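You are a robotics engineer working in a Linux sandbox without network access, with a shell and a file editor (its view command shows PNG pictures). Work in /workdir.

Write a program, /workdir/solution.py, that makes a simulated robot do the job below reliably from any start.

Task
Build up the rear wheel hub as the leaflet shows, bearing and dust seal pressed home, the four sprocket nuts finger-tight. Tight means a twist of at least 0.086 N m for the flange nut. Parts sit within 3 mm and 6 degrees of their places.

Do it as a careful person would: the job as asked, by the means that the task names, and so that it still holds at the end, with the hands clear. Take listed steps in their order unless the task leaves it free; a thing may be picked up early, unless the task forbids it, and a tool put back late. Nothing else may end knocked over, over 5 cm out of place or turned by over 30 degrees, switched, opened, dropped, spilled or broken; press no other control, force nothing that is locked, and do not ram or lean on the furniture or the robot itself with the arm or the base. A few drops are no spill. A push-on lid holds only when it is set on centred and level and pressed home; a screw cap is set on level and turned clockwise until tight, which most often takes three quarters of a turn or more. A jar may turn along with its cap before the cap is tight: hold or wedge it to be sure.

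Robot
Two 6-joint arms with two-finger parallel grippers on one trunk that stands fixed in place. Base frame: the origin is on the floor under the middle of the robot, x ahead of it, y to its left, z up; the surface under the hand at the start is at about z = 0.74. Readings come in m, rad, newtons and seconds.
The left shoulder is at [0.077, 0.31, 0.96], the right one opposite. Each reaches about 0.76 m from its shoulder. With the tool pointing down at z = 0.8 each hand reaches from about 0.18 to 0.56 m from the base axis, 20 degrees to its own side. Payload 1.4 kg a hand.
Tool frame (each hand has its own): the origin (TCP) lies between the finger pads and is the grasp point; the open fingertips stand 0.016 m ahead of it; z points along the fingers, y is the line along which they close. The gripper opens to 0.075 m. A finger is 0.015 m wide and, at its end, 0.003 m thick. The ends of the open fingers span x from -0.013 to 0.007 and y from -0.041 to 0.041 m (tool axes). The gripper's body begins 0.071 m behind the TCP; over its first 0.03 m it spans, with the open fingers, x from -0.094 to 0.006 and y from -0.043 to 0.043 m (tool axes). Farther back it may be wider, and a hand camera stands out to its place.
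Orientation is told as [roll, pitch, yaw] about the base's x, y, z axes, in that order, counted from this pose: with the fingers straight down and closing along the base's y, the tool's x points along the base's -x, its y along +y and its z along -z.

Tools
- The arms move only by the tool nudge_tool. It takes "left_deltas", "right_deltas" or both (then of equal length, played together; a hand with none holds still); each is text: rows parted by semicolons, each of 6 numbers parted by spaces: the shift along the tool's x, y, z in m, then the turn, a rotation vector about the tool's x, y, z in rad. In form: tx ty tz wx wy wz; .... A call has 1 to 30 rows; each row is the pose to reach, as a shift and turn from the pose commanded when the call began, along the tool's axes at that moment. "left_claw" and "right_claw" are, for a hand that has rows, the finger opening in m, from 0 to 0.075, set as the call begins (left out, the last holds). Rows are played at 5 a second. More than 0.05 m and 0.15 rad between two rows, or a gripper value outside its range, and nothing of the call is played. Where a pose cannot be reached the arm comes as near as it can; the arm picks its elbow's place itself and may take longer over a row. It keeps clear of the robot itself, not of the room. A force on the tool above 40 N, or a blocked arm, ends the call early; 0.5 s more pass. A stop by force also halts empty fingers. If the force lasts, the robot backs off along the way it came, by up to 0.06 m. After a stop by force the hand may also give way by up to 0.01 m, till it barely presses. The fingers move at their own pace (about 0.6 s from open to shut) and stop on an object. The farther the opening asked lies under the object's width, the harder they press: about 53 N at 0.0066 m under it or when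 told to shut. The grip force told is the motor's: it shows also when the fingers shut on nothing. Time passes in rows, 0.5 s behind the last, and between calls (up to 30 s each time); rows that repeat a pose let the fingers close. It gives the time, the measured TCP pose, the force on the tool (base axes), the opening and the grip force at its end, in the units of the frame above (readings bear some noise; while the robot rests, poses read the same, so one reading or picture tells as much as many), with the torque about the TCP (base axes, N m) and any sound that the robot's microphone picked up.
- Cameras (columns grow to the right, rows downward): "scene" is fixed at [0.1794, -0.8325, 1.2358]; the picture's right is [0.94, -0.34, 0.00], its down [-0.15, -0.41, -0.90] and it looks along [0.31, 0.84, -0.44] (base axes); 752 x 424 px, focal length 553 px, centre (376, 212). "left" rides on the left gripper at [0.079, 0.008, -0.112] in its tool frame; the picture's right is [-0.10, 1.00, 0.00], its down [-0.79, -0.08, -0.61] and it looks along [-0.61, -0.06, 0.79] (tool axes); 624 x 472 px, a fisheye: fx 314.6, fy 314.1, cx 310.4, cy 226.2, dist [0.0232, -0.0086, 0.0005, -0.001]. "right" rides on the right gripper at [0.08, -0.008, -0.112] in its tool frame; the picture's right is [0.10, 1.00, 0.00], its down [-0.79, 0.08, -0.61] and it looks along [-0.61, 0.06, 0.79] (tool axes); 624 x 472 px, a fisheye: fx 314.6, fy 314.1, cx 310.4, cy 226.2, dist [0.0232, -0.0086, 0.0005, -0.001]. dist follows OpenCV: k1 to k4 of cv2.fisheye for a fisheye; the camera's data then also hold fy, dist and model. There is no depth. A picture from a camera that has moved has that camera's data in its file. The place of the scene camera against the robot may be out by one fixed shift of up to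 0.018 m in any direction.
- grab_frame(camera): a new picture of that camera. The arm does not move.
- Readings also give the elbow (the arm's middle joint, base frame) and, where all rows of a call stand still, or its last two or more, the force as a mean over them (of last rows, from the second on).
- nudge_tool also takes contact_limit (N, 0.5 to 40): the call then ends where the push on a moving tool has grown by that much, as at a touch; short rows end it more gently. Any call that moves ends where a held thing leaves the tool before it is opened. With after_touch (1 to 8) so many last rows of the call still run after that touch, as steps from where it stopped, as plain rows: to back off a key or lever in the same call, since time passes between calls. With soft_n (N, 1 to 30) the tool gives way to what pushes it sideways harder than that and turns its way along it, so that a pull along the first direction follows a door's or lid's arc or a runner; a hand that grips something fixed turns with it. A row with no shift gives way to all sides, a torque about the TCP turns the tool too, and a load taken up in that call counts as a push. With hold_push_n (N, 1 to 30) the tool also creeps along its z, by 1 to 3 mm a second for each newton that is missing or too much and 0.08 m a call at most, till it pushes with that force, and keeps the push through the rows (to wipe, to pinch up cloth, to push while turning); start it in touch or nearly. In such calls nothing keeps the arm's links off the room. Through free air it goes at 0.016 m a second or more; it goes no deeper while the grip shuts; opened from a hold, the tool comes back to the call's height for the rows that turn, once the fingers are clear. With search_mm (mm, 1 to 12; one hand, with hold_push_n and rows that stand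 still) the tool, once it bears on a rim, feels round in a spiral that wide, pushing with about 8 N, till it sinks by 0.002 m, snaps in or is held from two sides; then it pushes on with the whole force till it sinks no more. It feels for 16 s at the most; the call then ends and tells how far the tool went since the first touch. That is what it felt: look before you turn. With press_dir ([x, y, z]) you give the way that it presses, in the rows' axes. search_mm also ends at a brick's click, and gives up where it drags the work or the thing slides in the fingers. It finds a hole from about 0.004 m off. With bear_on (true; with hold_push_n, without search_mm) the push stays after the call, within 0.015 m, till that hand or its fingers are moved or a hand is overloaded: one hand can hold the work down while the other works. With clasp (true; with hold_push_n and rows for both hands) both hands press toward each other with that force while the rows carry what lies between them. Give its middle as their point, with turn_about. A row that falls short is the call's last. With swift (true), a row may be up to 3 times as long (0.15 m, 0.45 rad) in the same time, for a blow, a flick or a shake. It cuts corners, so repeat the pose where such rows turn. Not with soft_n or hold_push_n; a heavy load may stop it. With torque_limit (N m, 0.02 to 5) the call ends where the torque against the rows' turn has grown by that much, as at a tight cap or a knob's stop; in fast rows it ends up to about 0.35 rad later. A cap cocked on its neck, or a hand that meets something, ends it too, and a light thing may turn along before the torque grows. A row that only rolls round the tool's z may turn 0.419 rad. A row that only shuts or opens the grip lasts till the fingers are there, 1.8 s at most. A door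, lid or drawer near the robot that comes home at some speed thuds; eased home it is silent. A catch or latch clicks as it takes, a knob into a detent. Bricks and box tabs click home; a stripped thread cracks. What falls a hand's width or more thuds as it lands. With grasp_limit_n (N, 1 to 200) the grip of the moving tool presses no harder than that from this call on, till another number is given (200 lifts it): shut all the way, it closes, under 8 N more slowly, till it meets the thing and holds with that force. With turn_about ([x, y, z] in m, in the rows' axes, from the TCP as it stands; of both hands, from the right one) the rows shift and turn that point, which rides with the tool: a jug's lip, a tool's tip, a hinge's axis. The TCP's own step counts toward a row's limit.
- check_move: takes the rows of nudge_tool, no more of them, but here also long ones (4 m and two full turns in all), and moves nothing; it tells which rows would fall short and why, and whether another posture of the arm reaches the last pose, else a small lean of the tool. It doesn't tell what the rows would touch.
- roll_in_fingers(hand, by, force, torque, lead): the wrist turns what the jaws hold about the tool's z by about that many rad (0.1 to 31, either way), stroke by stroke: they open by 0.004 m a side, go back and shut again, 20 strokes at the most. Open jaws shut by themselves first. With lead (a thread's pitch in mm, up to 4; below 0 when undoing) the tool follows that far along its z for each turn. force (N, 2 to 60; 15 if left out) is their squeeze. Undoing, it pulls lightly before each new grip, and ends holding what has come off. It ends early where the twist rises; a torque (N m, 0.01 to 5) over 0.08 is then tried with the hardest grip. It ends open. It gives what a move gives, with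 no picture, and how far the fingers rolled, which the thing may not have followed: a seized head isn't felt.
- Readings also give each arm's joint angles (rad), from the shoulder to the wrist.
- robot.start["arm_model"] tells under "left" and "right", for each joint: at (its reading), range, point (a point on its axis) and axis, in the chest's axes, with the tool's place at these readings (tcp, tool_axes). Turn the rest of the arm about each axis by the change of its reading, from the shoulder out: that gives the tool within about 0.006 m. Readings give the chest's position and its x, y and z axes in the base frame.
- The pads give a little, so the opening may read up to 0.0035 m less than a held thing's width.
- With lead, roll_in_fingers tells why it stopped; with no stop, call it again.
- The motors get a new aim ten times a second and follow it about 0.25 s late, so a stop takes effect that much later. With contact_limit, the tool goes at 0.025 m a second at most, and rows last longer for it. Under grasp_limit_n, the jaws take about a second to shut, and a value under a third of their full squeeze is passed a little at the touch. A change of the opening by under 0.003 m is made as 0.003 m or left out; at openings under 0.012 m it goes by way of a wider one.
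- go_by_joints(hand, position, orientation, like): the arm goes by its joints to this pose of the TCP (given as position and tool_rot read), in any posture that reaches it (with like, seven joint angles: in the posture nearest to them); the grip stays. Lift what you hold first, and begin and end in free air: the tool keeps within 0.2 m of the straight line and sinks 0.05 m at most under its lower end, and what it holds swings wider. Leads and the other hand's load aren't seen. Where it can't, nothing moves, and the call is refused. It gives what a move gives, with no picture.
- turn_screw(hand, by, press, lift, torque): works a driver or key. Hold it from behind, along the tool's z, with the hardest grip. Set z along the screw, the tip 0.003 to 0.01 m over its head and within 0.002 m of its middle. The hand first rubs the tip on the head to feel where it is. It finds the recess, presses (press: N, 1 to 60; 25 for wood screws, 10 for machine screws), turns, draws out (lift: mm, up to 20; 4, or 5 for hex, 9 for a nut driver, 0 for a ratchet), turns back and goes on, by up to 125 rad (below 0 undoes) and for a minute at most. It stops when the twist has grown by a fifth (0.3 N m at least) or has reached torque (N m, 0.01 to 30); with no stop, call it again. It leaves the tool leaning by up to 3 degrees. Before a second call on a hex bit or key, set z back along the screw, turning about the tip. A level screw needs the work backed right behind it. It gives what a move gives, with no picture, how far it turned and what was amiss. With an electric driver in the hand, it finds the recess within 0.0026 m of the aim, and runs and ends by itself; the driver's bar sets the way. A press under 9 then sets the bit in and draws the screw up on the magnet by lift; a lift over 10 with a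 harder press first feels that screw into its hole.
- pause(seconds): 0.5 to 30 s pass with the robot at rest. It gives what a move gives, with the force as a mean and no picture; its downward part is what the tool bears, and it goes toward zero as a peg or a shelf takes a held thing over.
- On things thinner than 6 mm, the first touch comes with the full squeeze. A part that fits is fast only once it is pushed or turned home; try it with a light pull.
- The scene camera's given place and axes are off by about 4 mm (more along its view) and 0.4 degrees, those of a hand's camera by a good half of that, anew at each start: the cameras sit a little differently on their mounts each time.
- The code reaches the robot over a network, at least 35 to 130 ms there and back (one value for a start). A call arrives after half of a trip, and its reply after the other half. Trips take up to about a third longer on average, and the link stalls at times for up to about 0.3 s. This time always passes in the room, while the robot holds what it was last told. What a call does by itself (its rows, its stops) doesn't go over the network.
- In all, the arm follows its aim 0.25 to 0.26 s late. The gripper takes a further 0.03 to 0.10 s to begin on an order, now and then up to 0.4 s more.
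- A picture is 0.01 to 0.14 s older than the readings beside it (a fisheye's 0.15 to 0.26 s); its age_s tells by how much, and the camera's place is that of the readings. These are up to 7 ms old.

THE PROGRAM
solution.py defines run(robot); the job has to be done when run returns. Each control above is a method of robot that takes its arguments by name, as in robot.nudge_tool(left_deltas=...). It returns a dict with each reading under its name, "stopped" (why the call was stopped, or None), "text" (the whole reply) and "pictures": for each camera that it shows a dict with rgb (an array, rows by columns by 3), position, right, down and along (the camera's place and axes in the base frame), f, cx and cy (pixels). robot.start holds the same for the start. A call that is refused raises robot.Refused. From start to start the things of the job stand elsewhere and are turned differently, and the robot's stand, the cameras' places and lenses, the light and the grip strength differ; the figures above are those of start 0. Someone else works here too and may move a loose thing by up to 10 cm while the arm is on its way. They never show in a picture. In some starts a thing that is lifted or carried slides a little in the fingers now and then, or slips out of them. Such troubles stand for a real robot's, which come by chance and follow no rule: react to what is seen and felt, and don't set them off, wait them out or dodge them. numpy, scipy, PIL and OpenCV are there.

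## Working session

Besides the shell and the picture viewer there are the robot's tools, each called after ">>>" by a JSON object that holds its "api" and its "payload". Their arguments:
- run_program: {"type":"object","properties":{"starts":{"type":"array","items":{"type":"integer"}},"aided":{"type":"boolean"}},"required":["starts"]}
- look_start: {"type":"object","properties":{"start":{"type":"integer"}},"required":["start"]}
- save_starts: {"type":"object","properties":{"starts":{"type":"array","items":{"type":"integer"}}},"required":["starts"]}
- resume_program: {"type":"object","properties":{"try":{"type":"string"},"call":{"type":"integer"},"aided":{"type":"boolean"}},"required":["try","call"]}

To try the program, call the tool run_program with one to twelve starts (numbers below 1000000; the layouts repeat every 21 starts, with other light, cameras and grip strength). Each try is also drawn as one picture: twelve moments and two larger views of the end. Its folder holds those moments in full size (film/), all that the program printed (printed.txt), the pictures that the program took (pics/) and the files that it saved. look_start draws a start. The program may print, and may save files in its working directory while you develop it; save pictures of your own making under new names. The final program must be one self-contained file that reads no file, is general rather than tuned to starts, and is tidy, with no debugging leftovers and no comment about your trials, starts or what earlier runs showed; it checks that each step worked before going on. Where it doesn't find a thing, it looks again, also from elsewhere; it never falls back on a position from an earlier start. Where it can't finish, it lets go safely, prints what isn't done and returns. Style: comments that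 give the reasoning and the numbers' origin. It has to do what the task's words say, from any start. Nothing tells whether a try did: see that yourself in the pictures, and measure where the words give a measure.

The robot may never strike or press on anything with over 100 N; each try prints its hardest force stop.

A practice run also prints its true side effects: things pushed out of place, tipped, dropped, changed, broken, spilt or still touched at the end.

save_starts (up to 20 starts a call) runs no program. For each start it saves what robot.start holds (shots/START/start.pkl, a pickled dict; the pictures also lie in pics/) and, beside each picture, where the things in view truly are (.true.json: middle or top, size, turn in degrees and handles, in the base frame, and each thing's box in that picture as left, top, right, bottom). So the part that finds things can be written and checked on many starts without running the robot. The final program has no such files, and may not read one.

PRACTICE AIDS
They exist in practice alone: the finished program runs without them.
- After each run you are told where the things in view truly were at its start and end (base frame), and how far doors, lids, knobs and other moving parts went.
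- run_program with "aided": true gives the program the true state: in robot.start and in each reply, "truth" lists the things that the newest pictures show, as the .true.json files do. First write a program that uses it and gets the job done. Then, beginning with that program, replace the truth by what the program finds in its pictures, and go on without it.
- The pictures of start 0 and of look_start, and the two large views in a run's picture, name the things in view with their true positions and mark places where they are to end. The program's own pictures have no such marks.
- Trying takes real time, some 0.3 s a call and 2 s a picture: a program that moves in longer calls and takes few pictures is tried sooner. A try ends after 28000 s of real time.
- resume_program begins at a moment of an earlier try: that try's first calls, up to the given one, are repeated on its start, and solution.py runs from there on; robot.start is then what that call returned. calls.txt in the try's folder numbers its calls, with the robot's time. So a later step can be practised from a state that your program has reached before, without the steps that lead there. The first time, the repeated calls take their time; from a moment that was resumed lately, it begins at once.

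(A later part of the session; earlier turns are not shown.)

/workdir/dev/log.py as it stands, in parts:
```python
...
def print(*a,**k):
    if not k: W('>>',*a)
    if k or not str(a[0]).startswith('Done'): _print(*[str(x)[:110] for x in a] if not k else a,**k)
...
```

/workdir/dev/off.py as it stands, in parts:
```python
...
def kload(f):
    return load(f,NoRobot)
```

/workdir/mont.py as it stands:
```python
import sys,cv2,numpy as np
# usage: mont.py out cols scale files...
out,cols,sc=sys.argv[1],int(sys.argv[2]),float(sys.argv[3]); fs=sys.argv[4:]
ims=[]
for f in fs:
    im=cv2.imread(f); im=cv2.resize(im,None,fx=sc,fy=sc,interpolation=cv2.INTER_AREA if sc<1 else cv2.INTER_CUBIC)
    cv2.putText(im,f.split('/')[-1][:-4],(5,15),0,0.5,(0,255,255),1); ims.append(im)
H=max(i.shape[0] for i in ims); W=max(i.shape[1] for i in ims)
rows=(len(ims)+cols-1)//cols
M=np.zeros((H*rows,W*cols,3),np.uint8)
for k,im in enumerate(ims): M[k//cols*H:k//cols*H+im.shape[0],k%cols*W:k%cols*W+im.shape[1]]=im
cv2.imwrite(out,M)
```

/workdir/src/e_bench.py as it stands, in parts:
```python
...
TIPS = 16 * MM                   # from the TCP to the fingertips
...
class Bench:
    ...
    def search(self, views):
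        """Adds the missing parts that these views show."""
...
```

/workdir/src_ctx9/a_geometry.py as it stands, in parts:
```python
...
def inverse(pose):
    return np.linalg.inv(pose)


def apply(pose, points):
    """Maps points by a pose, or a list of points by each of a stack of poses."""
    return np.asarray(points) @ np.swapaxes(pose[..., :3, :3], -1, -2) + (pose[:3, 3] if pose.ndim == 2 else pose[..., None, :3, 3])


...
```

```bash
cd /workdir; grep -v "patch" runs/056_start145/log.txt | awk '/CHECKPOINT 13/{f=1} f' | grep -v " find " | cut -c1-190 | head -50; cat src/c_view.py
```

```text
#867 t1801 CHECKPOINT 13
#868 t1804 flip nut right lean 0.84 cost 1.22 [457.3 -449.9] -> [372.7 -404.2]
#872 t1813 sight nut m 0.36 moved [0.0 0.0 0.1 -0.0 -0.0 0.0] z 0.1
#872 t1813 >> Setback: the nut isn't where it was
#876 t1819 identify nut [457.5 -450.0] -> 1 [18. 22. 15.] [0.54, 0.55, 0.53] TRUE ('[15.5 14.0 0.0]', 0, 'h12')
#876 t1819 flip nut right lean 0.56 cost 0.94 [456.8 -451.0] -> [467.3 -504.2]
#879 t1826 sight nut m 0.47 moved [4.3 -1.5 -0.1 0.0 0.0 17.4] z -0.1
#879 t1826 >> Setback: the nut has to be taken another way
#880 t1828 flip nut right lean 0.84 cost 1.48 [461.1 -452.5] -> [372.7 -404.2]
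#884 t1836 sight nut m 0.41 moved [-0.6 2.1 -0.1 0.0 0.0 0.2] z -0.1
#886 t1838 sight nut m 0.30 moved [0.0 0.0 -0.1 0.0 0.0 0.0] z -0.1
#888 t1840 sight nut m 0.40 moved [0.7 0.1 -0.8 0.0 0.0 1.3] z -0.8
#888 t1840 miss [0.2 -1.1 -0.2 0.1 -0.0 1.4]
#890 t1844 grip w14.7 m 0.34 off [-0.2 2.7 -0.6 0.5 -0.5 -4.5]
#902 t1866 identify nut [375.0 -400.0] -> 1 [-3. 37. 13.] [0.38, 0.67, 0.51] TRUE ('[13.0 11.0 -4.0]', 95, 'h23')
#902 t1866 flip nut right lean 0.56 cost 0.96 [374.1 -400.3] -> [444.2 -467.3]
#905 t1872 sight nut m 0.57 moved [0.9 0.6 -0.3 0.0 0.0 0.1] z -0.3
#907 t1874 sight nut m 0.56 moved [0.2 -0.2 -0.2 0.0 0.0 -0.1] z -0.2
#909 t1876 sight nut m 0.55 moved [0.1 0.2 -0.4 0.0 0.0 1.0] z -0.4
#909 t1876 miss [0.8 -0.2 -1.0 -0.2 -0.2 1.4]
#911 t1879 grip w15.0 m 0.56 off [0.4 -0.3 -1.0 0.4 -0.3 -4.5]
#923 t1901 identify nut [432.5 -457.5] -> 1 [15. 33.  8.] [0.51, 0.66, 0.47] TRUE ('[16.5 13.5 0.0]', 0, 'h12')
#923 t1901 flip nut right lean 0.84 cost 1.24 [431.1 -458.1] -> [372.7 -424.2]
#926 t1908 sight nut m 0.37 moved [0.0 0.0 -0.0 0.0 -0.1 -0.0] z -0.0
#926 t1908 >> Setback: the nut isn't where it was
#930 t1913 identify nut [432.5 -455.0] -> 1 [11. 27.  4.] [0.48, 0.61, 0.43] TRUE ('[16.5 11.0 0.0]', 0, 'h12')
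#930 t1913 flip nut right lean 0.84 cost 1.50 [431.2 -455.7] -> [372.7 -424.2]
#933 t1919 sight nut m 0.35 moved [0.0 0.0 -0.0 0.0 -0.1 -0.0] z -0.0
#933 t1919 >> Setback: the nut isn't where it was
#937 t1925 identify nut [432.5 -455.0] -> 1 [17. 24.  4.] [0.53, 0.58, 0.43] TRUE ('[16.5 11.0 0.0]', 0, 'h12')
#937 t1925 flip nut right lean 0.84 cost 1.74 [431.1 -456.7] -> [372.7 -424.2]
#940 t1931 sight nut m 0.35 moved [0.0 0.0 -0.1 0.0 -0.1 -0.0] z -0.1
#940 t1931 >> Setback: the nut isn't where it was
#944 t1937 identify nut [432.5 -455.0] -> 1 [17. 27.  4.] [0.53, 0.61, 0.44] TRUE ('[16.5 11.0 0.0]', 0, 'h12')
#944 t1937 flip nut right lean 0.56 cost 1.26 [431.2 -455.9] -> [467.3 -504.2]
#947 t1944 sight nut m 0.44 moved [4.7 -0.4 0.0 0.0 0.0 18.4] z 0.0
#949 t1947 sight nut m 0.41 moved [0.2 -0.4 0.2 0.0 0.0 1.7] z 0.2
#951 t1949 sight nut m 0.32 moved [0.0 0.0 0.2 0.0 0.0 0.0] z 0.2
#951 t1949 miss [-0.5 0.5 -1.6 -0.1 0.2 0.1]
#953 t1951 sight nut m 0.30 moved [0.0 0.0 0.2 0.0 0.0 0.0] z 0.2
#953 t1951 miss [-0.4 0.1 -1.6 0.0 0.1 0.1]
#955 t1953 sight nut m 0.35 moved [0.0 0.0 0.2 0.0 0.0 0.0] z 0.2
#955 t1953 miss [0.4 -0.9 -1.6 -0.4 -0.1 0.1]
#957 t1956 grip w15.0 m 0.36 off [1.2 0.4 -1.6 0.3 -0.2 -1.9]
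#969 t1979 identify nut [457.5 -500.0] -> 1 [-1. 21. 11.] [0.39, 0.53, 0.49] TRUE ('[14.5 14.0 -4.0]', 92, 'h23')
#969 t1979 flip nut right lean 0.84 cost 1.14 [455.1 -502.9] -> [372.7 -464.2]
#972 t1984 sight nut m 0.40 moved [0.0 0.0 -0.0 -0.0 -0.0 0.0] z -0.0
#972 t1984 >> Setback: the nut isn't where it was
#976 t1990 identify nut [457.5 -500.0] -> 1 [-5. 16.  8.] [0.36, 0.49, 0.47] TRUE ('[14.5 14.0 -4.0]', 92, 'h23')
#978 t1992 identify nut [457.5 -500.0] -> 1 [ 2. 33. 12.] [0.46, 0.51, 0.47] TRUE ('[14.5 14.0 -4.0]', 92, 'h23')

# ---------------------------------------------------------------- pictures and the fitting of shapes to them

SIGHT_STEPS = np.r_[np.arange(1.2, 20, 1.0), np.arange(20, 130, 2.0)] * MM
# The circles of hub and carrier match at any turn, and one edge of a rib is easily taken for the other. So a fit
# is started at each of these turns.
QUARTER_TURN = np.arange(-42, 43, 6) * DEG


def camera_pose(picture):
    left, _, right = np.linalg.svd(np.c_[picture["right"], picture["down"], picture["along"]])
    return rigid(left @ right, picture["position"])


class Fit:
    """Where a shape was found, what the picture alone tells of that, and how well its edges matched."""

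    def __init__(self, pose, weight, match, extent):
        self.pose, self.weight, self.match, self.extent = pose, weight, match, extent


def best_fit(fits):
    return max(fits, key=lambda fit: fit.match)


def recent(method):
    """A property that is kept only for the last few views, to save memory."""
    return property(functools.lru_cache(maxsize=4)(method))


class View:
    """A picture of a hand's fisheye camera, taken at the joint readings `joints`."""

    def __init__(self, picture, arm, joints, opening):
        self.rgb, self.arm, self.joints, self.opening = picture["rgb"], arm, joints, opening
        self.focal = np.array([picture["f"], picture["fy"]])
        self.centre = np.array([picture["cx"], picture["cy"]])
        self.bend = np.r_[np.asarray(picture["dist"])[::-1], 1]
        self.locate()

    def locate(self):
        """Takes up the arm's newest calibration."""
        self.tool = self.arm.true_pose(self.joints)
        self.camera = self.tool @ self.arm.mount()
        self.eye, self.to_camera = self.camera[:3, 3], inverse(self.camera)

    @recent
    def image(self):
        return cv2.GaussianBlur(self.rgb.astype(np.float32), (0, 0), 0.6)

    @recent
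    def grain(self):
        """The picture's gradients as complex numbers, squared so that they don't tell which side is the brighter."""
        blurred = cv2.GaussianBlur(self.image, (0, 0), 1.2)
        slope = (cv2.Sobel(blurred, -1, 1, 0) + 1j * cv2.Sobel(blurred, -1, 0, 1)) / 8
        slope = np.take_along_axis(slope, abs(slope).argmax(axis=2)[..., None], 2)[..., 0]
        return (slope ** 2 / (abs(slope) ** 2 + 4)).astype(np.complex64)

    def colours(self):
        """Masks of the materials. Tones are logarithms counted from the bench's wood, which cancels light and cast."""
        red, green, blue = np.moveaxis(np.log(self.image + 4), -1, 0)
        tone, warmth = np.dstack([red - green, blue - green, green]), (red - blue) * (green > 3.5)
        red, blue, light = np.moveaxis(tone - np.median(tone[warmth >= 0.75 * np.percentile(warmth, 85)], axis=0), -1, 0)
        plain = (blue - red > 0.22) & (red > -0.45)
        return {"wood": (abs(red) < 0.07) & (abs(blue) < 0.09), "plain": plain,
                "black": plain & (light < -0.25), "grey": plain & (light > -0.45),
                "brass": (blue < -0.1) & (blue + red < -0.15) & (red > -0.3), "red": red > 0.35, "green": red < -0.45}

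    def past_hand(self):
        """A mask of the pixels that show something else than the hand and the lens's dark corners."""
        rows, columns = self.rgb.shape[:2]
        pixels = np.stack(np.meshgrid(np.arange(4, columns, 8), np.arange(4, rows, 8)), -1)
        blind = self.behind_hand(self.eye + self.rays(pixels.reshape(-1, 2))).reshape(pixels.shape[:2])
        blind |= length((pixels - self.centre) / self.focal) > 1.05
        return cv2.resize(cv2.dilate(np.uint8(blind), np.ones((3, 3))), (columns, rows), interpolation=cv2.INTER_NEAREST) == 0

    def project(self, points):
        points = apply(self.to_camera, points)
        aside = length(points[..., :2]) + 1e-12
        angle = np.arctan2(aside, points[..., 2])
        scale = angle * np.polyval(self.bend, np.minimum(angle, 1.5) ** 2) / aside
        return points[..., :2] * scale[..., None] * self.focal + self.centre

    def rays(self, pixels):
        flat = (pixels - self.centre) / self.focal
        angle = bent = length(flat) + 1e-12
        for _ in range(4):
            angle = bent / np.polyval(self.bend, angle ** 2)
        rays = np.concatenate([flat * (np.sin(angle) / bent)[..., None], np.cos(angle)[..., None]], -1)
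        return rays @ self.camera[:3, :3].T

    def in_frame(self, pixels, margin=5):
        return np.all((pixels > margin) & (pixels < np.array(self.rgb.shape[1::-1]) - 1 - margin), axis=-1)

    def hidden(self, points, things):
        """Which points lie behind any of the (shape, pose) pairs."""
        toward = self.eye - points
        sight = points[:, None] + (toward / length(toward)[:, None])[:, None] * SIGHT_STEPS[:, None]
        hidden = np.zeros(len(points), bool)
        for shape, pose in things:
            hidden |= shape.contains(apply(inverse(pose), sight)).any(axis=1)
        return hidden

    def behind_hand(self, points):
        toward = self.eye - points
        # The hand lies between 0.06 and 0.2 m from its camera.
        ranges = np.minimum(np.arange(0.06, 0.2, 1.5 * MM), length(toward)[:, None] - MM)
        sight = self.eye - (toward / length(toward)[:, None])[:, None] * ranges[..., None]
        return hand(self.opening).contains(apply(inverse(self.tool), sight)).any(axis=1)

    def seen_edges(self, shape, pose, others, past_hand=True):
        """The shape's edges, in its own frame, that nothing hides."""
        edges = shape.outline(apply(inverse(pose), self.eye))
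        edges = edges[self.in_frame(self.project(apply(pose, edges[:, :3])))]
        points = apply(pose, edges[:, :3])
        hidden = self.hidden(points, [(shape, pose), *others])
        return edges[~(hidden | self.behind_hand(points))] if past_hand else edges[~hidden]

    def trace(self, edges, pose):
        """Points, pixels, the unit normals there and the pixels that each point stands for."""
        points = apply(pose, edges[:, :3])
        pixels = self.project(points)
        along = self.project(points + edges[:, 3:] @ pose[:3, :3].T * 0.1) - pixels
        extent = length(along) + 1e-9
        return points, pixels, along[:, ::-1] * [-1, 1] / extent[:, None], extent * 10

    def nearest_edges(self, pixels, normals, reach):
        """How far along each normal the likeliest step in colour lies, and its contrast."""
        steps = np.arange(-reach - 1, reach + 1.01, 0.5)
        image, colours = self.image, 0
        for aside in (-1, 0, 1):
            spots = (pixels + aside * normals[:, ::-1] * [-1, 1])[:, None] + normals[:, None] * steps[:, None]
            colours = colours + cv2.remap(image, spots.astype(np.float32), None, cv2.INTER_CUBIC) / 3
        slope = length(colours[:, 2:] - colours[:, :-2])
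        before, here, after, steps = slope[:, :-2], slope[:, 1:-1], slope[:, 2:], steps[2:-2]
        merit = np.where((here >= before) & (here > after), np.sqrt(here) * np.exp(-(steps / reach) ** 2), 0)
        best = np.arange(len(merit)), merit.argmax(axis=1)
        peak = 0.25 * (before[best] - after[best]) / np.minimum(before[best] - 2 * here[best] + after[best], -1e-6)
        brightness = colours[:, 2:-2][best].mean(axis=1)
        return steps[best[1]] + np.clip(peak, -0.5, 0.5), (merit[best] > 0) * here[best] / (3 + 0.03 * brightness)

    def fit(self, shape, guess, doubt, others=(), reach=4, past_hand=True):
        """Moves the shape from `guess` (standard deviations `doubt`) until its edges lie on the picture's."""
        pose, prior = guess, np.diag(1 / doubt ** 2)
        reaches = [r for r in (12, 9, 7, 5, 4, 3) if r <= reach] + [2.5, 2, 2, 1.5, 1.5]
        for count, reach in enumerate(reaches):
            if count in (0, len(reaches) - 3):
                edges = self.seen_edges(shape, pose, others, past_hand)
            if len(edges) < 8:
                return Fit(guess, np.zeros((6, 6)), 0.0, 0.0)
            points, pixels, normals, extent = self.trace(edges, pose)
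            miss, contrast = self.nearest_edges(pixels, normals, reach)
            slopes = np.stack([((self.project(points + 1e-5 * axis) - pixels) * normals).sum(1) for axis in np.eye(3)], 1) / 1e-5
            jacobian = np.c_[slopes, np.cross(points - pose[:3, 3], slopes)]
            # An edge is good to a quarter of a pixel over stretches of 15 pixels: about one unit of weight a pixel.
            weights = extent * np.minimum(contrast, 1) / (1 + (miss / (0.3 * reach)) ** 2) * min(1, (2 / reach) ** 2)
            weight, pull = jacobian.T @ (jacobian * weights[:, None]), jacobian.T @ (weights * miss)
            # Blur and chamfers blunt a part's apparent size by some 0.15 mm, and so the range that follows from it.
            ray = np.r_[pose[:3, 3] - self.eye, 0, 0, 0] * 0.15 * MM / shape.radius
            keep = np.eye(6) - np.outer(weight @ ray, ray) / (1 + ray @ weight @ ray)
            weight, pull = keep @ weight, keep @ pull
            pose = moved(pose, np.linalg.solve(weight + prior, pull - prior @ offset(guess, pose)))
        hits = np.minimum(contrast, 1) * np.exp(-(miss / 0.8) ** 2)
        return Fit(pose, weight, np.average(hits, weights=extent), extent.sum())

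    def slide(self, shape, pose, radius, others=(), past_hand=True):
        """The pose swung about the camera, by up to `radius` pixels, to where its edges match best."""
        edges = self.seen_edges(shape, pose, others, past_hand)
        if len(edges) < 8:
            return pose
        points, pixels, normals, extent = self.trace(edges, pose)
        field, score = np.pad(self.grain, radius), 0
        for (u, v), normal, size in zip(np.round(pixels).astype(int), normals, extent):
            score = score + size * (field[v:v + 2 * radius + 1, u:u + 2 * radius + 1] * complex(normal[0], -normal[1]) ** 2).real
        best = np.array(np.unravel_index(score.argmax(), score.shape)[::-1]) - radius
        ray = points.mean(axis=0) - self.eye
        slopes = [self.project(self.eye + ray + 1e-5 * np.cross(axis, ray)) - self.project(self.eye + ray) for axis in np.eye(3)]
        swing = np.linalg.pinv(np.transpose(slopes) / 1e-5, rcond=1e-3) @ best
        return shift(*self.eye) @ turn(*swing) @ shift(*-self.eye) @ pose

    def seek(self, shape, guess, pixels):
        """The best fit of the hub or the carrier within so many pixels of a guess that is poor in range, tilt and turn."""
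        doubt = spread(20, 20, 4, 6)
        starts = [shift(*(guess[:3, 3] - self.eye) * share) @ guess for share in (-0.1, 0, 0.1)]
        rough = best_fit(self.fit(shape, self.slide(shape, start, pixels), doubt, reach=9) for start in starts)
        return best_fit(self.fit(shape, rough.pose @ turn(z=yaw), doubt, reach=5) for yaw in QUARTER_TURN)
```

```bash
cd /workdir; grep -v "patch" runs/056_start145/log.txt | awk '/CHECKPOINT 12/{f=1} /CHECKPOINT 13/{f=0} f' | grep -v " find \| stroke \| gauge \| lag " | cut -c1-150 | head -30; d=runs/056_start145/d; ls $d | awk '$1>="0868" && $1<="0945"' | tr '\n' ' '; python mont.py v/m.png 4 1 $d/0872_sight.jpg $d/0876_identify*.jpg $d/0879_sight.jpg $d/0888_sight.jpg $d/0902_identify*.jpg $d/0909_sight.jpg $d/0923_identify*.jpg $d/0926_sight.jpg
```

```text
#724 t1430 CHECKPOINT 12
#732 t1445 identify nut [387.5 -440.0] -> 1 [26. 31. -6.] [0.6, 0.59, 0.35] TRUE ('[17.5 10.0 0.0]', 0, 'h12')
#732 t1445 flip nut right lean 0.56 cost 0.92 [388.1 -441.2] -> [467.3 -504.2]
#735 t1452 sight nut m 0.42 moved [0.8 -2.0 -0.2 0.0 0.0 -15.7] z -0.2
#737 t1454 sight nut m 0.38 moved [0.0 0.0 -0.2 0.0 0.0 0.0] z -0.2
#739 t1456 sight nut m 0.38 moved [0.0 0.0 -0.2 0.0 0.0 0.0] z -0.2
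#739 t1456 miss [0.7 0.1 -1.0 -0.1 -0.1 0.1]
#741 t1459 grip w15.0 m 0.26 off [0.4 0.4 -0.9 0.3 -0.3 -1.4]
#753 t1481 identify nut [452.5 -492.5] -> 2 [13. 27. 42.] [0.5, 0.57, 0.75] TRUE None
#753 t1481 flip nut right lean 0.56 cost 0.98 [449.9 -491.5] -> [485.1 -462.9]
#758 t1490 sight nut m 0.58 moved [-0.0 -0.5 -0.0 0.0 0.0 20.1] z -0.0
#760 t1492 sight nut m 0.55 moved [0.5 -0.1 -0.1 0.0 0.0 -0.3] z -0.1
#760 t1492 miss [-0.4 2.3 -2.3 0.2 0.0 -0.2]
#762 t1495 sight nut m 0.56 moved [-0.1 0.2 0.0 0.0 0.0 -0.0] z 0.0
#762 t1495 miss [-0.5 0.1 -2.5 0.0 -0.0 0.0]
#764 t1497 sight nut m 0.57 moved [0.1 -0.0 0.1 0.0 0.0 -0.0] z 0.1
#764 t1497 miss [-0.4 -0.8 -2.3 0.1 -0.0 0.1]
#766 t1499 sight nut m 0.56 moved [-0.5 -0.9 -0.1 0.0 0.0 -0.0] z -0.1
#766 t1499 miss [-0.7 -0.3 -2.3 -0.1 -0.0 -0.2]
#768 t1502 grip w15.2 m 0.38 off [-0.5 -0.1 -2.3 0.1 0.0 0.1]
#780 t1524 identify nut [392.5 -367.5] -> 0 [46. 23.  4.] [0.72, 0.53, 0.43] TRUE ('[14.5 11.5 0.0]', 0, 'h12')
#780 t1524 identify nut [457.5 -450.0] -> 1 [23. 25. 17.] [0.57, 0.56, 0.54] TRUE ('[15.5 14.0 0.0]', 0, 'h12')
#780 t1524 fetch nut right lean 0.00 cost 0.10 [392.2 -367.2] -> [342.8 9.4]
#786 t1538 sight nut m 0.72 moved [2.9 0.2 0.2 0.0 0.0 -1.0] z 0.2
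#786 t1538 sight nut m 0.36 moved [0.0 0.0 0.1 -0.0 -0.0 0.0] z 0.1
#790 t1543 miss [-0.5 -0.0 -0.2 0.3 0.1 -0.7]
#792 t1546 grip w12.1 m 0.79 off [-0.3 0.4 0.3 0.2 -0.3 -0.0]
#796 t1554   held m 0.75 slid [0.4 -0.8 -0.6 0.0 0.0 1.8]
#801 t1560 touch -0.6373
#811 t1571 height nut 7.2 tilt 1.3 m 0.78 TRUE-est [-1.2 0.1 0.6] h12
0872_sight.jpg 0876_identify-450.jpg 0879_sight.jpg 0884_sight.jpg 0886_sight.jpg 0888_sight.jpg 0890_grip.jpg 0902_identify-400.jpg 0905_sight.jpg 0907_sight.jpg 0909_sight.jpg 0911_grip.jpg 0923_identify-457.jpg 0926_sight.jpg 0930_identify-455.jpg 0933_sight.jpg 0937_identify-455.jpg 0940_sight.jpg 0944_identify-455.jpg 
```

View /workdir/v/m.png

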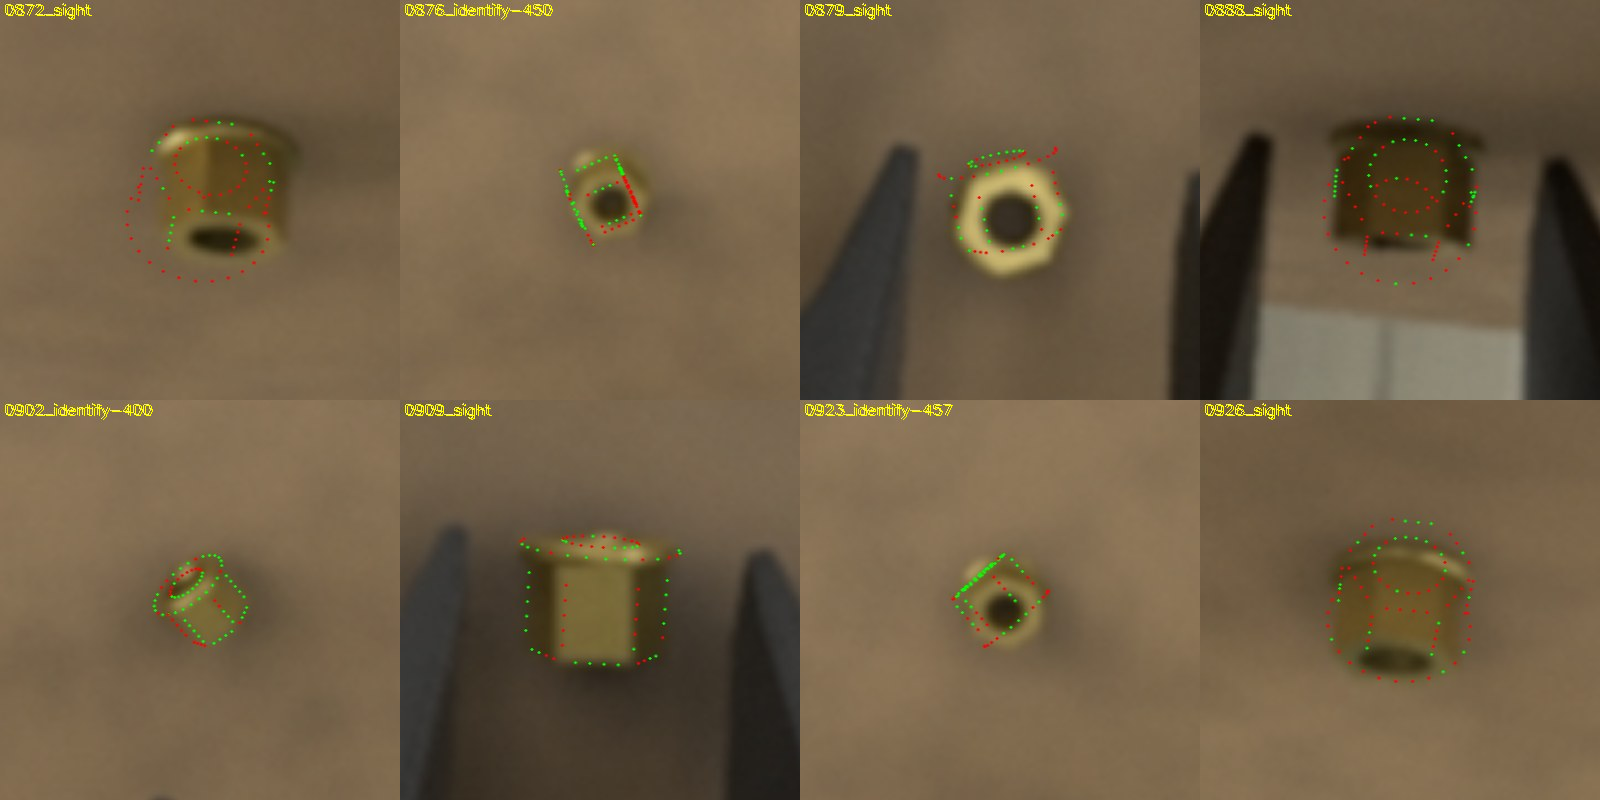

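```bash
cd /workdir
python - <<'E'
import glob,re
for d in sorted(sum([glob.glob('runs/%s_start*'%r) for r in ('041','045','053','056')],[])):
    L=open(d+'/log.txt').read().split('\n')
    for i,l in enumerate(L):
        if re.search(r' (fetch|ferry) sprocket',l):
            seg=[]
            for x in L[i+1:]:
                if re.search(r' (fetch|ferry|drag|height) ',x): break
                seg.append(x)
            g=[x for x in seg if ' grip ' in x]; 
            if not g: continue
            n0=int(g[0].split()[0][1:])
            ga=[x for x in seg if ' gauge ' in x]; sl=[x for x in seg if 'slipped' in x]; st=[x for x in seg if 'left the tool' in x]; he=[x for x in seg if 'held m' in x]
            print(d[5:].replace('_start','/'),l.split()[2],l.split()[4][0],l.split()[6],' '.join(g[0].split()[3:4]+g[0].split()[7:]),'|',('SLIP +%d %s'%(int(sl[0].split()[0][1:])-n0,st and re.search(r'row \d+',st[0]).group(0))) if sl else (re.search(r'w\d\S+',ga[0]).group(0)+' '+ga[0].split()[-1] if ga else ''),he[0].split('slid')[1] if he else '')
E
grep -n "missing" runs/05[36]_start*/log.txt | sed 's/(.*//' | cut -c6-90 | grep -v "\[\] *$"
```

```text
041/24 fetch r 0.00 w47.9 [-0.8 0.4 1.6 1.2 0.3 0.9] | w47.9 h10  [0.0 -0.1 -0.1 0.1 -0.0 -0.3]
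041/24 fetch r 0.00 w46.5 [-0.5 -0.0 -0.8 -0.2 0.0 -0.9] | w46.5 h9 
041/26 fetch r 0.00 w47.3 [0.8 0.7 -0.4 0.5 -0.3 0.6] | w47.0 h13  [-0.9 -0.0 -0.8 0.8 1.8 -0.2]
041/28 fetch r 0.00 w48.3 [0.0 -1.9 1.6 -0.3 0.3 -1.0] | w48.3 h9 
041/29 fetch r 0.00 w48.0 [0.0 -0.1 -1.1 0.1 0.2 0.1] | w48.0 h8 
041/30 fetch r 0.00 w48.0 [0.1 0.5 -0.5 -0.2 -0.2 -0.0] | w48.0 h6 
041/32 fetch r 0.00 w48.0 [0.5 1.3 0.2 0.5 0.1 0.9] | w48.0 h9 
041/33 fetch r 0.00 w46.8 [-0.2 0.2 -1.2 0.2 0.0 0.1] | w46.8 h8 
041/34 fetch r 0.00 w47.2 [0.5 0.6 -0.2 0.1 -0.3 0.3] | w46.4 h18  [-0.2 0.2 -0.2 -0.5 -0.5 0.4]
041/38 fetch r 0.00 w48.3 [0.4 1.1 1.0 -0.0 0.3 1.6] | w48.3 h9 
045/42 fetch r 0.00 w47.9 [0.2 0.3 -0.1 0.5 0.2 0.1] | w47.9 h8 
045/43 fetch r 0.00 w47.0 [0.6 0.5 -1.1 0.2 0.1 -0.1] | w47.0 h8 
045/44 fetch r 0.00 w47.2 [1.2 -0.2 -0.4 0.1 -0.3 0.8] | w46.8 h17  [-1.2 -1.0 -1.1 -1.4 2.8 -0.7]
045/46 fetch r 0.00 w48.0 [0.2 -0.4 -0.1 -0.0 0.0 -1.0] | w47.7 h8 
045/48 fetch r 0.00 w47.6 [0.8 0.7 -0.5 0.6 -0.3 1.3] | w47.3 h15  [-1.0 -0.2 -1.0 0.3 3.2 -0.4]
045/52 fetch r 0.00 w47.0 [-0.7 -0.5 0.4 0.1 -0.1 -0.1] | w46.5 h18  [-0.8 -0.8 -1.1 -3.2 2.0 0.5]
045/56 fetch r 0.00 w47.7 [0.4 0.3 -1.2 0.3 -0.1 0.4] | w47.7 h8 
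045/57 fetch r 0.00 w48.2 [1.3 0.5 1.7 -0.4 -0.5 0.2] | w48.2 h7 
045/58 fetch r 0.00 w48.0 [0.5 0.9 -0.3 -0.1 -0.1 0.1] | w48.0 h13 
045/60 fetch r 0.00 w47.1 [-0.8 -1.2 0.7 0.2 0.2 -0.4] | w46.7 h28  [-0.8 0.3 -0.4 0.0 1.6 0.6]
045/61 fetch r 0.00 w47.7 [0.4 0.5 -0.5 0.3 -0.1 0.3] | w47.7 h12 
045/87 fetch r 0.00 w47.9 [-0.0 -0.4 -0.3 0.1 -0.1 -0.1] | w47.9 h8 
053/108 fetch r 0.00 w48.1 [0.2 -0.2 -0.3 0.1 -0.2 -0.7] | SLIP +1 row 7 
053/108 fetch r 0.00 w48.2 [-0.0 -0.7 0.2 -0.1 -0.1 -0.2] | w48.2 h6 
053/63 fetch r 0.00 w46.9 [-0.6 -0.8 0.1 -0.3 0.1 -0.5] | w46.9 h7 
053/68 fetch r 0.00 w47.3 [0.1 -1.4 1.2 0.1 -0.1 -1.0] | w46.9 h26  [-0.9 0.0 -0.2 -0.7 1.1 0.6]
053/70 fetch r 0.00 w48.5 [-0.1 -1.3 3.2 0.2 0.0 -1.0] | w48.5 h9 
053/70 fetch r 0.00 w46.6 [0.5 -0.7 0.3 -0.3 -0.2 0.6] | w46.6 h15  [-1.3 -0.5 -1.2 0.2 2.4 -0.6]
053/72 fetch r 0.00 w47.0 [-0.7 0.9 -0.4 0.3 0.3 0.1] | w46.6 h17  [-1.5 -0.4 -1.3 0.4 3.6 -0.8]
053/73 fetch r 0.00 w47.2 [-0.6 -0.8 0.2 0.2 0.4 -1.8] | w46.7 h17  [-0.8 -1.0 -1.3 -3.0 1.2 0.4]
053/74 fetch r 0.00 w47.8 [0.3 0.4 -1.0 0.1 0.1 0.0] | w47.8 h8 
053/75 fetch r 0.00 w47.1 [-0.2 0.4 -0.6 -0.0 -0.1 0.0] | w47.1 h11  [-0.7 -1.0 -0.8 -0.8 1.4 -0.6]
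053/76 fetch r 0.00 w46.9 [-0.6 -0.6 -0.2 0.2 -0.2 -0.3] | w46.7 h16  [-1.1 -0.3 -1.1 -1.5 2.5 0.4]
053/78 fetch r 0.00 w47.8 [0.4 -0.6 0.1 -0.2 0.0 -0.3] | w47.8 h9 
053/80 fetch r 0.00 w48.1 [0.1 0.2 -1.5 0.4 0.3 1.2] | w48.1 h9 
056/126 fetch r 0.00 w47.5 [0.1 0.3 -0.4 0.3 0.2 0.6] | w47.5 h9 
056/127 fetch r 0.00 w47.5 [0.8 0.6 -0.3 1.0 0.0 1.4] | w47.2 h13  [-0.7 -0.3 -0.8 -0.3 2.5 -0.2]
056/129 fetch r 0.00 w47.9 [0.1 0.0 -0.6 0.6 -0.2 0.1] | w47.9 h7 
056/132 fetch r 0.00 w47.0 [-0.6 0.3 0.1 0.3 0.1 -0.6] | w47.0 h6 
056/134 fetch r 0.00 w46.8 [-0.5 0.4 0.2 0.5 0.4 0.6] | SLIP +2 row 11 
056/139 fetch r 0.00 w48.0 [1.1 0.4 0.2 0.2 -0.3 -0.1] | w48.0 h7 
056/140 fetch r 0.00 w47.7 [0.7 0.7 -0.4 0.4 -0.1 0.4] | w47.7 h8 
056/142 fetch r 0.00 w47.1 [0.1 1.4 0.3 0.3 0.1 1.9] | w46.8 h16  [-0.7 -0.7 -0.8 -1.7 2.6 -0.4]
056/144 fetch r 0.00 w47.0 [-0.5 -0.7 -1.2 0.0 0.7 -1.6] | w46.8 h11 
056/145 fetch r 0.00 w47.1 [0.1 1.3 -0.9 0.3 0.0 1.4] | w46.9 h20  [-0.9 -1.4 -1.1 -3.1 3.0 -1.0]
053_start63/log.txt:18:#57 t117 missing ['nut'] 
053_start71/log.txt:18:#56 t117 missing ['bearing', 'nut'] 
053_start72/log.txt:18:#57 t121 missing ['nut'] 
053_start74/log.txt:18:#57 t116 missing ['collar'] 
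053_start75/log.txt:18:#57 t119 missing ['nut'] 
056_start128/log.txt:18:#57 t116 missing ['collar', 'nut'] 
056_start130/log.txt:18:#57 t118 missing ['nut'] 
056_start144/log.txt:18:#57 t114 missing ['nut'] 
056_start145/log.txt:18:#57 t128 missing ['nut'] 
```

```bash
cd /workdir; awk '/fetch bearing/{f=1} /CHECKPOINT 4/{f=0} f' runs/056_start144/log.txt | grep -v "patch\|held m" | cut -c1-130 | awk 'NR<=6 || / gauge .* 5[0-9]\.[0-9] / || /Setback|fetch|grip|touch/' | head -40; grep -B8 "was blocked; the comm" runs/056_start126/log.txt | cut -c1-150 | head -12; grep -B7 "16.1 mm wide" runs/056_start145/log.txt | cut -c1-150; ls runs/056_start145/pics | head -4; cat runs/056_start145/pics/$(ls runs/056_start145/pics | grep json | sed -n 20p) | head -c 700
```

```text
#150 t305 fetch bearing left lean 0.00 cost 0.08 [380.9 160.0] -> [373.6 -79.3]
#157 t320 sight damper m 0.76 moved [2.4 -1.9 -0.4 0.0 0.0 -0.4] z -0.4
#157 t320 sight collar m 0.48 moved [-0.4 -1.2 -0.5 0.0 0.0 -3.5] z -0.5
#161 t324 sight bearing m 0.56 moved [0.0 -0.1 1.0 0.0 0.0 -0.3] z 1.0
#161 t324 miss [-0.6 1.6 -0.5 0.2 0.1 -0.1]
#163 t326 sight bearing m 0.58 moved [0.3 -0.1 1.2 0.0 0.0 -0.2] z 1.2
#165 t329 grip w35.0 m 0.61 off [-0.0 0.1 2.1 -0.4 -0.2 -0.2]
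#174 t341 touch -0.889
#181 t350 gauge [-0.3 -0.1 59.0 -0.3 0.2 -0.1] m 0.63 0.76 w35.0 TRUE-est [0.8 0.2 1.0] h12
#190 t360 gauge [-0.5 -0.5 59.1 -0.2 -0.0 0.0] m 0.65 0.76 w35.0 TRUE-est [0.7 0.3 -0.1] h13
#208 t382 gauge [1.8 -1.2 59.3 -0.6 -0.6 -0.0] m 0.65 0.77 w35.0 TRUE-est [0.2 0.9 -0.3] h13
#228 t405 gauge [0.7 0.6 59.5 0.1 -0.1 0.1] m 0.62 0.76 w35.0 TRUE-est [0.6 0.3 -0.5] h13
#228 t405 >> Setback: the bearing doesn't go in
#242 t426 fetch bearing left lean 0.00 cost 0.08 [441.6 277.9] -> [373.0 -79.9]
#255 t448 grip w35.0 m 0.57 off [0.2 -0.1 1.1 0.2 -0.3 0.1]
#264 t462 touch -1.517
#269 t468 gauge [0.1 -0.0 58.8 0.7 -0.3 -0.0] m 0.67 0.76 w35.0 TRUE-est [0.7 0.1 0.2] h13
#278 t479 gauge [0.6 0.3 58.8 0.5 -0.3 0.1] m 0.66 0.74 w35.0 TRUE-est [-0.1 0.4 0.2] h13
#291 t494 gauge [-0.8 0.3 58.9 0.4 0.1 0.1] m 0.64 0.76 w35.0 TRUE-est [0.1 0.4 0.1] h13
#300 t504 gauge [1.0 -0.3 59.2 0.0 -0.5 0.2] m 0.66 0.76 w35.0 TRUE-est [0.2 0.8 -0.2] h13
#311 t517 gauge [1.1 -1.1 58.9 0.3 -0.0 -0.1] m 0.66 0.76 w35.0 TRUE-est [0.7 0.3 0.1] h13
#318 t526 gauge [1.0 0.7 58.9 0.4 -0.3 -0.2] m 0.67 0.78 w35.0 TRUE-est [0.8 0.0 0.1] h13
#318 t526 >> Setback: the bearing doesn't go in
#332 t547 fetch bearing left lean 0.00 cost 0.07 [402.5 298.3] -> [373.2 -79.7]
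#344 t567 grip w35.0 m 0.53 off [-0.6 -0.1 0.4 0.2 -0.4 0.1]
#353 t581 gauge [0.8 5.6 59.7 -0.0 -0.3 -0.1] m 0.57 0.77 w35.0 TRUE-est [1.2 1.5 2.3] h12
#353 t581 touch -1.829
#360 t590 gauge [0.4 -0.5 58.5 -0.1 -0.1 0.2] m 0.65 0.77 w35.0 TRUE-est [0.1 0.9 0.5] h12
#346 t594 press 6.0 False [-0.7 -0.5 -0.9 -0.1 0.1 -0.4]
#348 t595 tips 0.7159
#350 t598 >> Done: damper 3
#350 t598 CHECKPOINT 7
#351 t599 flip damper left lean 0.42 cost 1.55 [433.2 136.2] -> [425.4 228.8]
#355 t610 sight damper m 0.83 moved [0.8 3.7 0.3 0.0 0.0 0.3] z 0.3
#359 t614 miss [-0.5 0.7 0.7 0.2 -0.2 0.1]
#361 t617 grip w30.4 m 0.78 off [-0.5 0.8 3.0 0.9 -0.5 -0.7]
#366 t628   said: the left forearm leant on something, up to 15 N | stopped in row 5 (left hand): the arm was blocked; the commanded pose is now the m
#366 t628 >> Setback: stopped in row 5 (left hand): the arm was blocked; the commanded pose is now the measured one
#509 t829 >> Done: sprocket
#509 t829 CHECKPOINT 10
#510 t831 ferry nut right lean 0.28 cost 0.73 [580.3 -400.7] -> [500.0 -380.0]
#516 t841 sight nut m 0.67 moved [3.3 -1.3 1.2 0.0 0.0 0.3] z 1.2
#518 t843 miss [-2.1 1.9 -1.5 -0.3 0.2 -2.3]
#520 t845 miss [1.7 1.0 -0.8 0.1 -0.1 1.7]
#522 t847 miss [1.4 -0.1 -0.4 0.0 -0.2 1.3]
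#523 t850 >> Setback: the grip on the nut is 16.1 mm wide
000_left.json
000_left.png
000_right.json
000_right.png
{"position": [0.3158, -0.0035, 1.0274], "right": [-0.0126, 0.9952, 0.0971], "down": [0.7543, -0.0544, 0.6543], "along": [0.6565, 0.0814, -0.75], "f": 314.6, "cx": 310.4, "cy": 226.2, "fy": 314.1, "dist": [0.0232, -0.0086, 0.0005, -0.001], "model": "fisheye", "age_s": 0.203}
```

```bash
cd /workdir; cat > dev/spr.py <<'E'
import sys,glob,re
exec(open('dev/off.py').read())
out=[]
for d in sorted(sum([glob.glob('runs/%s_start*'%r) for r in sys.argv[1:]],[])):
    L=open(d+'/log.txt').read().split('\n')
    for i,l in enumerate(L):
        if re.search(r' fetch sprocket',l):
            g=[x for x in L[i+1:i+25] if ' grip w' in x]; ga=[x for x in L[i+1:i+30] if ' gauge ' in x]
            if not g or not ga or int(ga[0].split()[0][1:])-int(g[0].split()[0][1:])>6: continue
            S=kload(d+'/k/%04d_gauge.pkl'%int(ga[0].split()[0][1:])); T=inverse(S['fit'].pose)@S['view'].tool; p=apply(T,(0,0,TIPS))
            a=np.degrees(np.arctan2(p[1],p[0]))%90; side=np.sign(T[:2,1]@p[:2]); rv=Rotation.from_matrix((T[:3,:3].T@np.eye(3))).as_matrix()[:,2]
            out.append((a,'%5.1f side %2d %s %s %s up-in-tool %s %s'%(a,side,g[0].split()[3],re.search(r'w\d\S+',ga[0]).group(0),ga[0].split()[-1],np.round(np.degrees(rv[:2]),1),d[5:])))
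print('\n'.join(x for _,x in sorted(out)))
E
python dev/spr.py 041 045 053 056; grep -n "SPROCKET" src/b_shapes.py; d=runs/056_start134/d; ls $d | awk '$1>="0436" && $1<="0460"'; python mont.py v/m.png 3 1 $d/0438_sight.jpg $d/0446_sight.jpg $d/0448_grip.jpg
```

```text
  0.5 side  1 w48.0 w48.0 h6 up-in-tool [0.3 0.2] 041_start30
  9.8 side -1 w46.9 w46.9 h7 up-in-tool [-0.1  0.2] 053_start63
  9.9 side  1 w47.2 w46.4 h18 up-in-tool [0.6 0.6] 041_start34
 10.3 side  1 w47.0 w46.6 h17 up-in-tool [-2.7 -2.2] 053_start72
 11.1 side -1 w46.5 w46.5 h9 up-in-tool [0.3 0.2] 041_start24
 21.3 side  1 w48.0 w48.0 h7 up-in-tool [ 0.3 -0.2] 056_start139
 21.4 side  1 w48.2 w48.2 h7 up-in-tool [0.1 0.5] 045_start57
 29.1 side  1 w47.5 w47.2 h13 up-in-tool [-1.6 -2.4] 056_start127
 29.2 side  1 w47.6 w47.3 h15 up-in-tool [-2.2 -1.9] 045_start48
 29.8 side -1 w47.3 w46.9 h26 up-in-tool [-1.4  0.1] 053_start68
 30.0 side  1 w47.3 w47.0 h13 up-in-tool [-0.9 -1.7] 041_start26
 30.2 side -1 w47.0 w47.0 h6 up-in-tool [-0.3  0.4] 056_start132
 30.4 side -1 w47.9 w47.9 h10 up-in-tool [-1.2 -0.4] 041_start24
 30.8 side  1 w47.0 w47.0 h8 up-in-tool [-0.6 -0.7] 045_start43
 39.6 side -1 w47.8 w47.8 h9 up-in-tool [-0.2  0.5] 053_start78
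 39.6 side  1 w47.5 w47.5 h9 up-in-tool [-0.9 -0.3] 056_start126
 40.3 side  1 w47.9 w47.9 h8 up-in-tool [-0.1 -0.4] 045_start42
 40.9 side -1 w48.0 w47.7 h8 up-in-tool [-1.3  1.1] 045_start46
 50.0 side  1 w47.7 w47.7 h8 up-in-tool [ 0.2 -0.4] 045_start56
 50.1 side  1 w47.7 w47.7 h12 up-in-tool [-0.3 -1. ] 045_start61
 50.6 side  1 w47.7 w47.7 h8 up-in-tool [-0.2 -0.5] 056_start140
 59.0 side  1 w47.1 w46.8 h16 up-in-tool [-2.7 -0.9] 056_start142
 59.2 side  1 w47.1 w46.9 h20 up-in-tool [-4.  -0.9] 056_start145
 59.6 side  1 w47.1 w47.1 h11 up-in-tool [-1.3 -0.8] 053_start75
 59.7 side  1 w47.2 w46.8 h17 up-in-tool [-2.8 -1. ] 045_start44
 59.8 side  1 w46.8 w46.8 h8 up-in-tool [-0.1 -0.3] 041_start33
 69.0 side  1 w48.1 w48.1 h9 up-in-tool [ 0.3 -0.7] 053_start80
 69.7 side  1 w48.3 w48.3 h9 up-in-tool [ 0.  -0.4] 041_start38
 69.8 side -1 w47.9 w47.9 h8 up-in-tool [-0.1 -0. ] 045_start87
 69.9 side -1 w48.0 w48.0 h8 up-in-tool [-0.   0.2] 041_start29
 70.5 side  1 w47.8 w47.8 h8 up-in-tool [ 0.  -0.2] 053_start74
 70.7 side  1 w48.0 w48.0 h9 up-in-tool [ 0.4 -0.3] 041_start32
 70.8 side  1 w48.0 w48.0 h13 up-in-tool [-2.3 -0.6] 045_start58
 79.1 side -1 w47.1 w46.7 h28 up-in-tool [-1.7  0.1] 045_start60
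 79.1 side  1 w46.6 w46.6 h15 up-in-tool [-1.7 -1.6] 053_start70
 80.2 side -1 w46.9 w46.7 h16 up-in-tool [-2.6  1.5] 053_start76
 80.2 side -1 w47.0 w46.5 h18 up-in-tool [-3.4  1.7] 045_start52
 81.2 side -1 w47.0 w46.8 h11 up-in-tool [-1.2  1.8] 056_start144
 81.6 side -1 w47.2 w46.7 h17 up-in-tool [-2.7  2.3] 053_start73
 88.9 side -1 w48.3 w48.3 h9 up-in-tool [0.3 0.3] 041_start28
 89.4 side -1 w48.2 w48.2 h6 up-in-tool [ 0.1 -0.2] 053_start108
 89.6 side -1 w48.5 w48.5 h9 up-in-tool [-0.2 -0.1] 053_start70
 89.9 side -1 w47.9 w47.9 h7 up-in-tool [-0.5 -0.2] 056_start129
122:SPROCKET = Shape([edge for z in (0, 6) for edge in (
0438_sight.jpg
0440_sight.jpg
0442_sight.jpg
0444_sight.jpg
0446_sight.jpg
0448_grip.jpg
```

View /workdir/v/m.png

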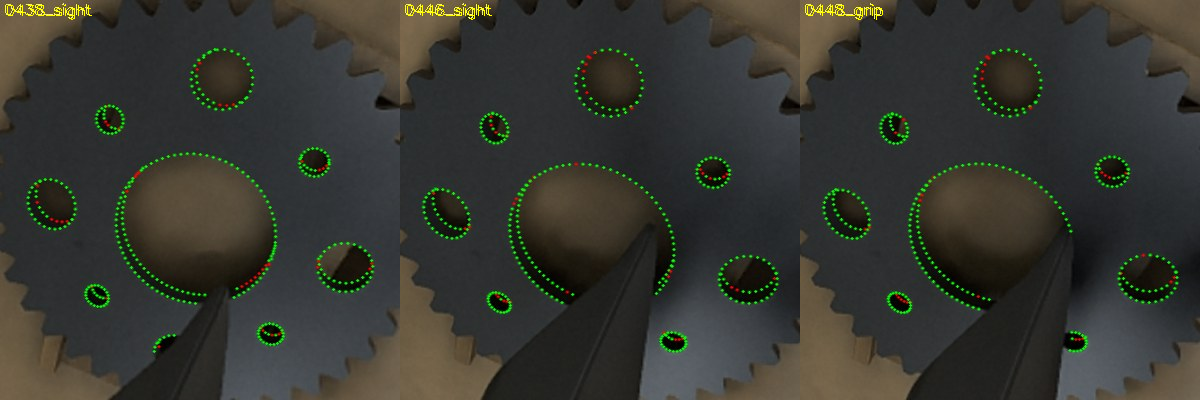

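```bash
cd /workdir; grep -n "round_grips(49.7" src/e_bench.py; sed -n '/#351 t599/,/#400 /p' runs/056_start126/log.txt | grep -v patch | cut -c1-230 | head -24; awk '$1>=361 && $1<=368' runs/056_start126/arrive.txt; ls runs/056_start126/film; grep -l "leant" runs/0[345]*/log.txt
```

```text
70:SPROCKETS = Kind("sprocket", SPROCKET, "black", round_grips(49.7, 1, 47, ROUND), turns=4, discs=[(0, 0, 74, 6)], weight=6.2, rest=9)
#351 t599 flip damper left lean 0.42 cost 1.55 [433.2 136.2] -> [425.4 228.8]
#355 t610 sight damper m 0.83 moved [0.8 3.7 0.3 0.0 0.0 0.3] z 0.3
#359 t614 miss [-0.5 0.7 0.7 0.2 -0.2 0.1]
#361 t617 grip w30.4 m 0.78 off [-0.5 0.8 3.0 0.9 -0.5 -0.7]
#366 t628   said: the left forearm leant on something, up to 15 N | stopped in row 5 (left hand): the arm was blocked; the commanded pose is now the measured one
#366 t628 >> Setback: stopped in row 5 (left hand): the arm was blocked; the commanded pose is now the measured one
#381 t649 identify damper [420.0 180.0] -> 1 [ 108.  136. -107.  -92.  -53.  -85.] [0.67, 0.83, 0.23, 0.24, 0.29, 0.26] TRUE ('[-4.0 -2.0 0.0]', 180, 'h22')
#381 t649 find damper [0.418 0.18 ] []
#381 t649 flip damper left lean 0.77 cost 1.68 [417.5 178.9] -> [420.5 228.9]
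#384 t656 sight damper m 0.81 moved [2.5 0.2 2.9 0.0 0.0 0.5] z 2.9
#386 t658 sight damper m 0.68 moved [-0.1 0.1 3.5 0.0 0.0 -0.4] z 3.5
#388 t660 sight damper m 0.67 moved [-0.4 0.1 4.1 0.0 0.0 -0.6] z 4.1
#388 t660 miss [-0.6 1.5 0.1 -0.0 -0.2 -0.6]
#390 t662 sight damper m 0.75 moved [-0.4 -0.1 4.1 0.0 0.0 0.3] z 4.1
#390 t662 miss [-0.9 -1.0 1.8 0.1 -0.3 0.2]
#392 t665 grip w30.0 m 0.62 off [0.1 -1.9 1.7 -0.3 -1.1 1.7]
#404 t689 identify damper [422.5 275.0] -> 0 [199. 152. -80. -73. -33. -32.] [0.87, 0.84, 0.31, 0.31, 0.37, 0.37] TRUE ('[-2.5 -2.0 0.0]', 0, 'h22')
#404 t689 find damper [0.421 0.229] []
#404 t689 fetch damper left lean 0.00 cost 0.13 [422.7 275.7] -> [345.3 3.7]
#414 t707 miss [0.3 0.5 0.7 0.1 0.2 -0.1]
#416 t710 grip w33.8 m 0.66 off [1.8 -1.3 2.2 -0.4 0.0 -0.8]
#420 t718 gauge [0.6 1.4 72.5 -0.2 0.2 -0.5] m 0.59 0.79 w33.8 TRUE-est [0.8 1.0 1.5] h22
#422 t720 gauge [-0.1 -0.9 68.9 -0.2 0.3 0.3] m 0.61 0.78 w33.8 TRUE-est [0.5 1.0 1.1] h22
#424 t723 gauge [-0.5 -0.3 68.6 -0.4 0.3 0.0] m 0.63 0.79 w33.8 TRUE-est [0.6 0.6 1.3] h22
364 1 0.3 3 0.41761 0.20395 0.87664 0.00093 -0.00094 -0.00031 0.00119 -0.00137 -0.00343 -0.00072 0.00057 -0.0027 -0.00409 0.0078 -0.00085
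00_0s.png
01_52s.png
02_103s.png
03_214s.png
04_340s.png
05_524s.png
06_726s.png
07_1000s.png
08_1242s.png
09_1533s.png
10_1796s.png
11_2191s.png
runs/056_start126/log.txt
```

```bash
cd /workdir; cat dev/off.py | sed -n 30,80p; ls runs/056_start126/pics | awk '$1>="360" && $1<="372"' | head; sed -n '363,368p' runs/056_start126/calls.txt
```

```text
def rawarms(i):
    class FR: start=pickle.load(open(f'/workdir/shots/{i}/start.pkl','rb'))
    return {h:Arm(FR,h,dict(FR.start),lambda s:None) for h in SHOULDERS}
def rawview(arms,f,opening=.05):
    a=arms[f[:-4].split('_')[-1]]; p=loadpic(f); return View(p,a,a.joints(camera_pose(p)@inverse(a.given_mount)),opening)
def LOG(*a): pass
_x=open('/workdir/dev/log.py').read(); exec(_x[_x.index('import pickle'):_x.index('def LOG')]); 
class NoRobot:
    class Refused(Exception): pass
def kload(f):
    return load(f,NoRobot)
361_left.json
361_left.png
363_left.json
363_left.png
365_left.json
365_left.png
369_left.json
369_left.png
371_left.json
371_left.png
363 624.7 s nudge_tool
364 626.6 s nudge_tool
365 626.7 s grab_frame
366 628.2 s nudge_tool
367 629.6 s nudge_tool
368 630.3 s go_by_joints
```

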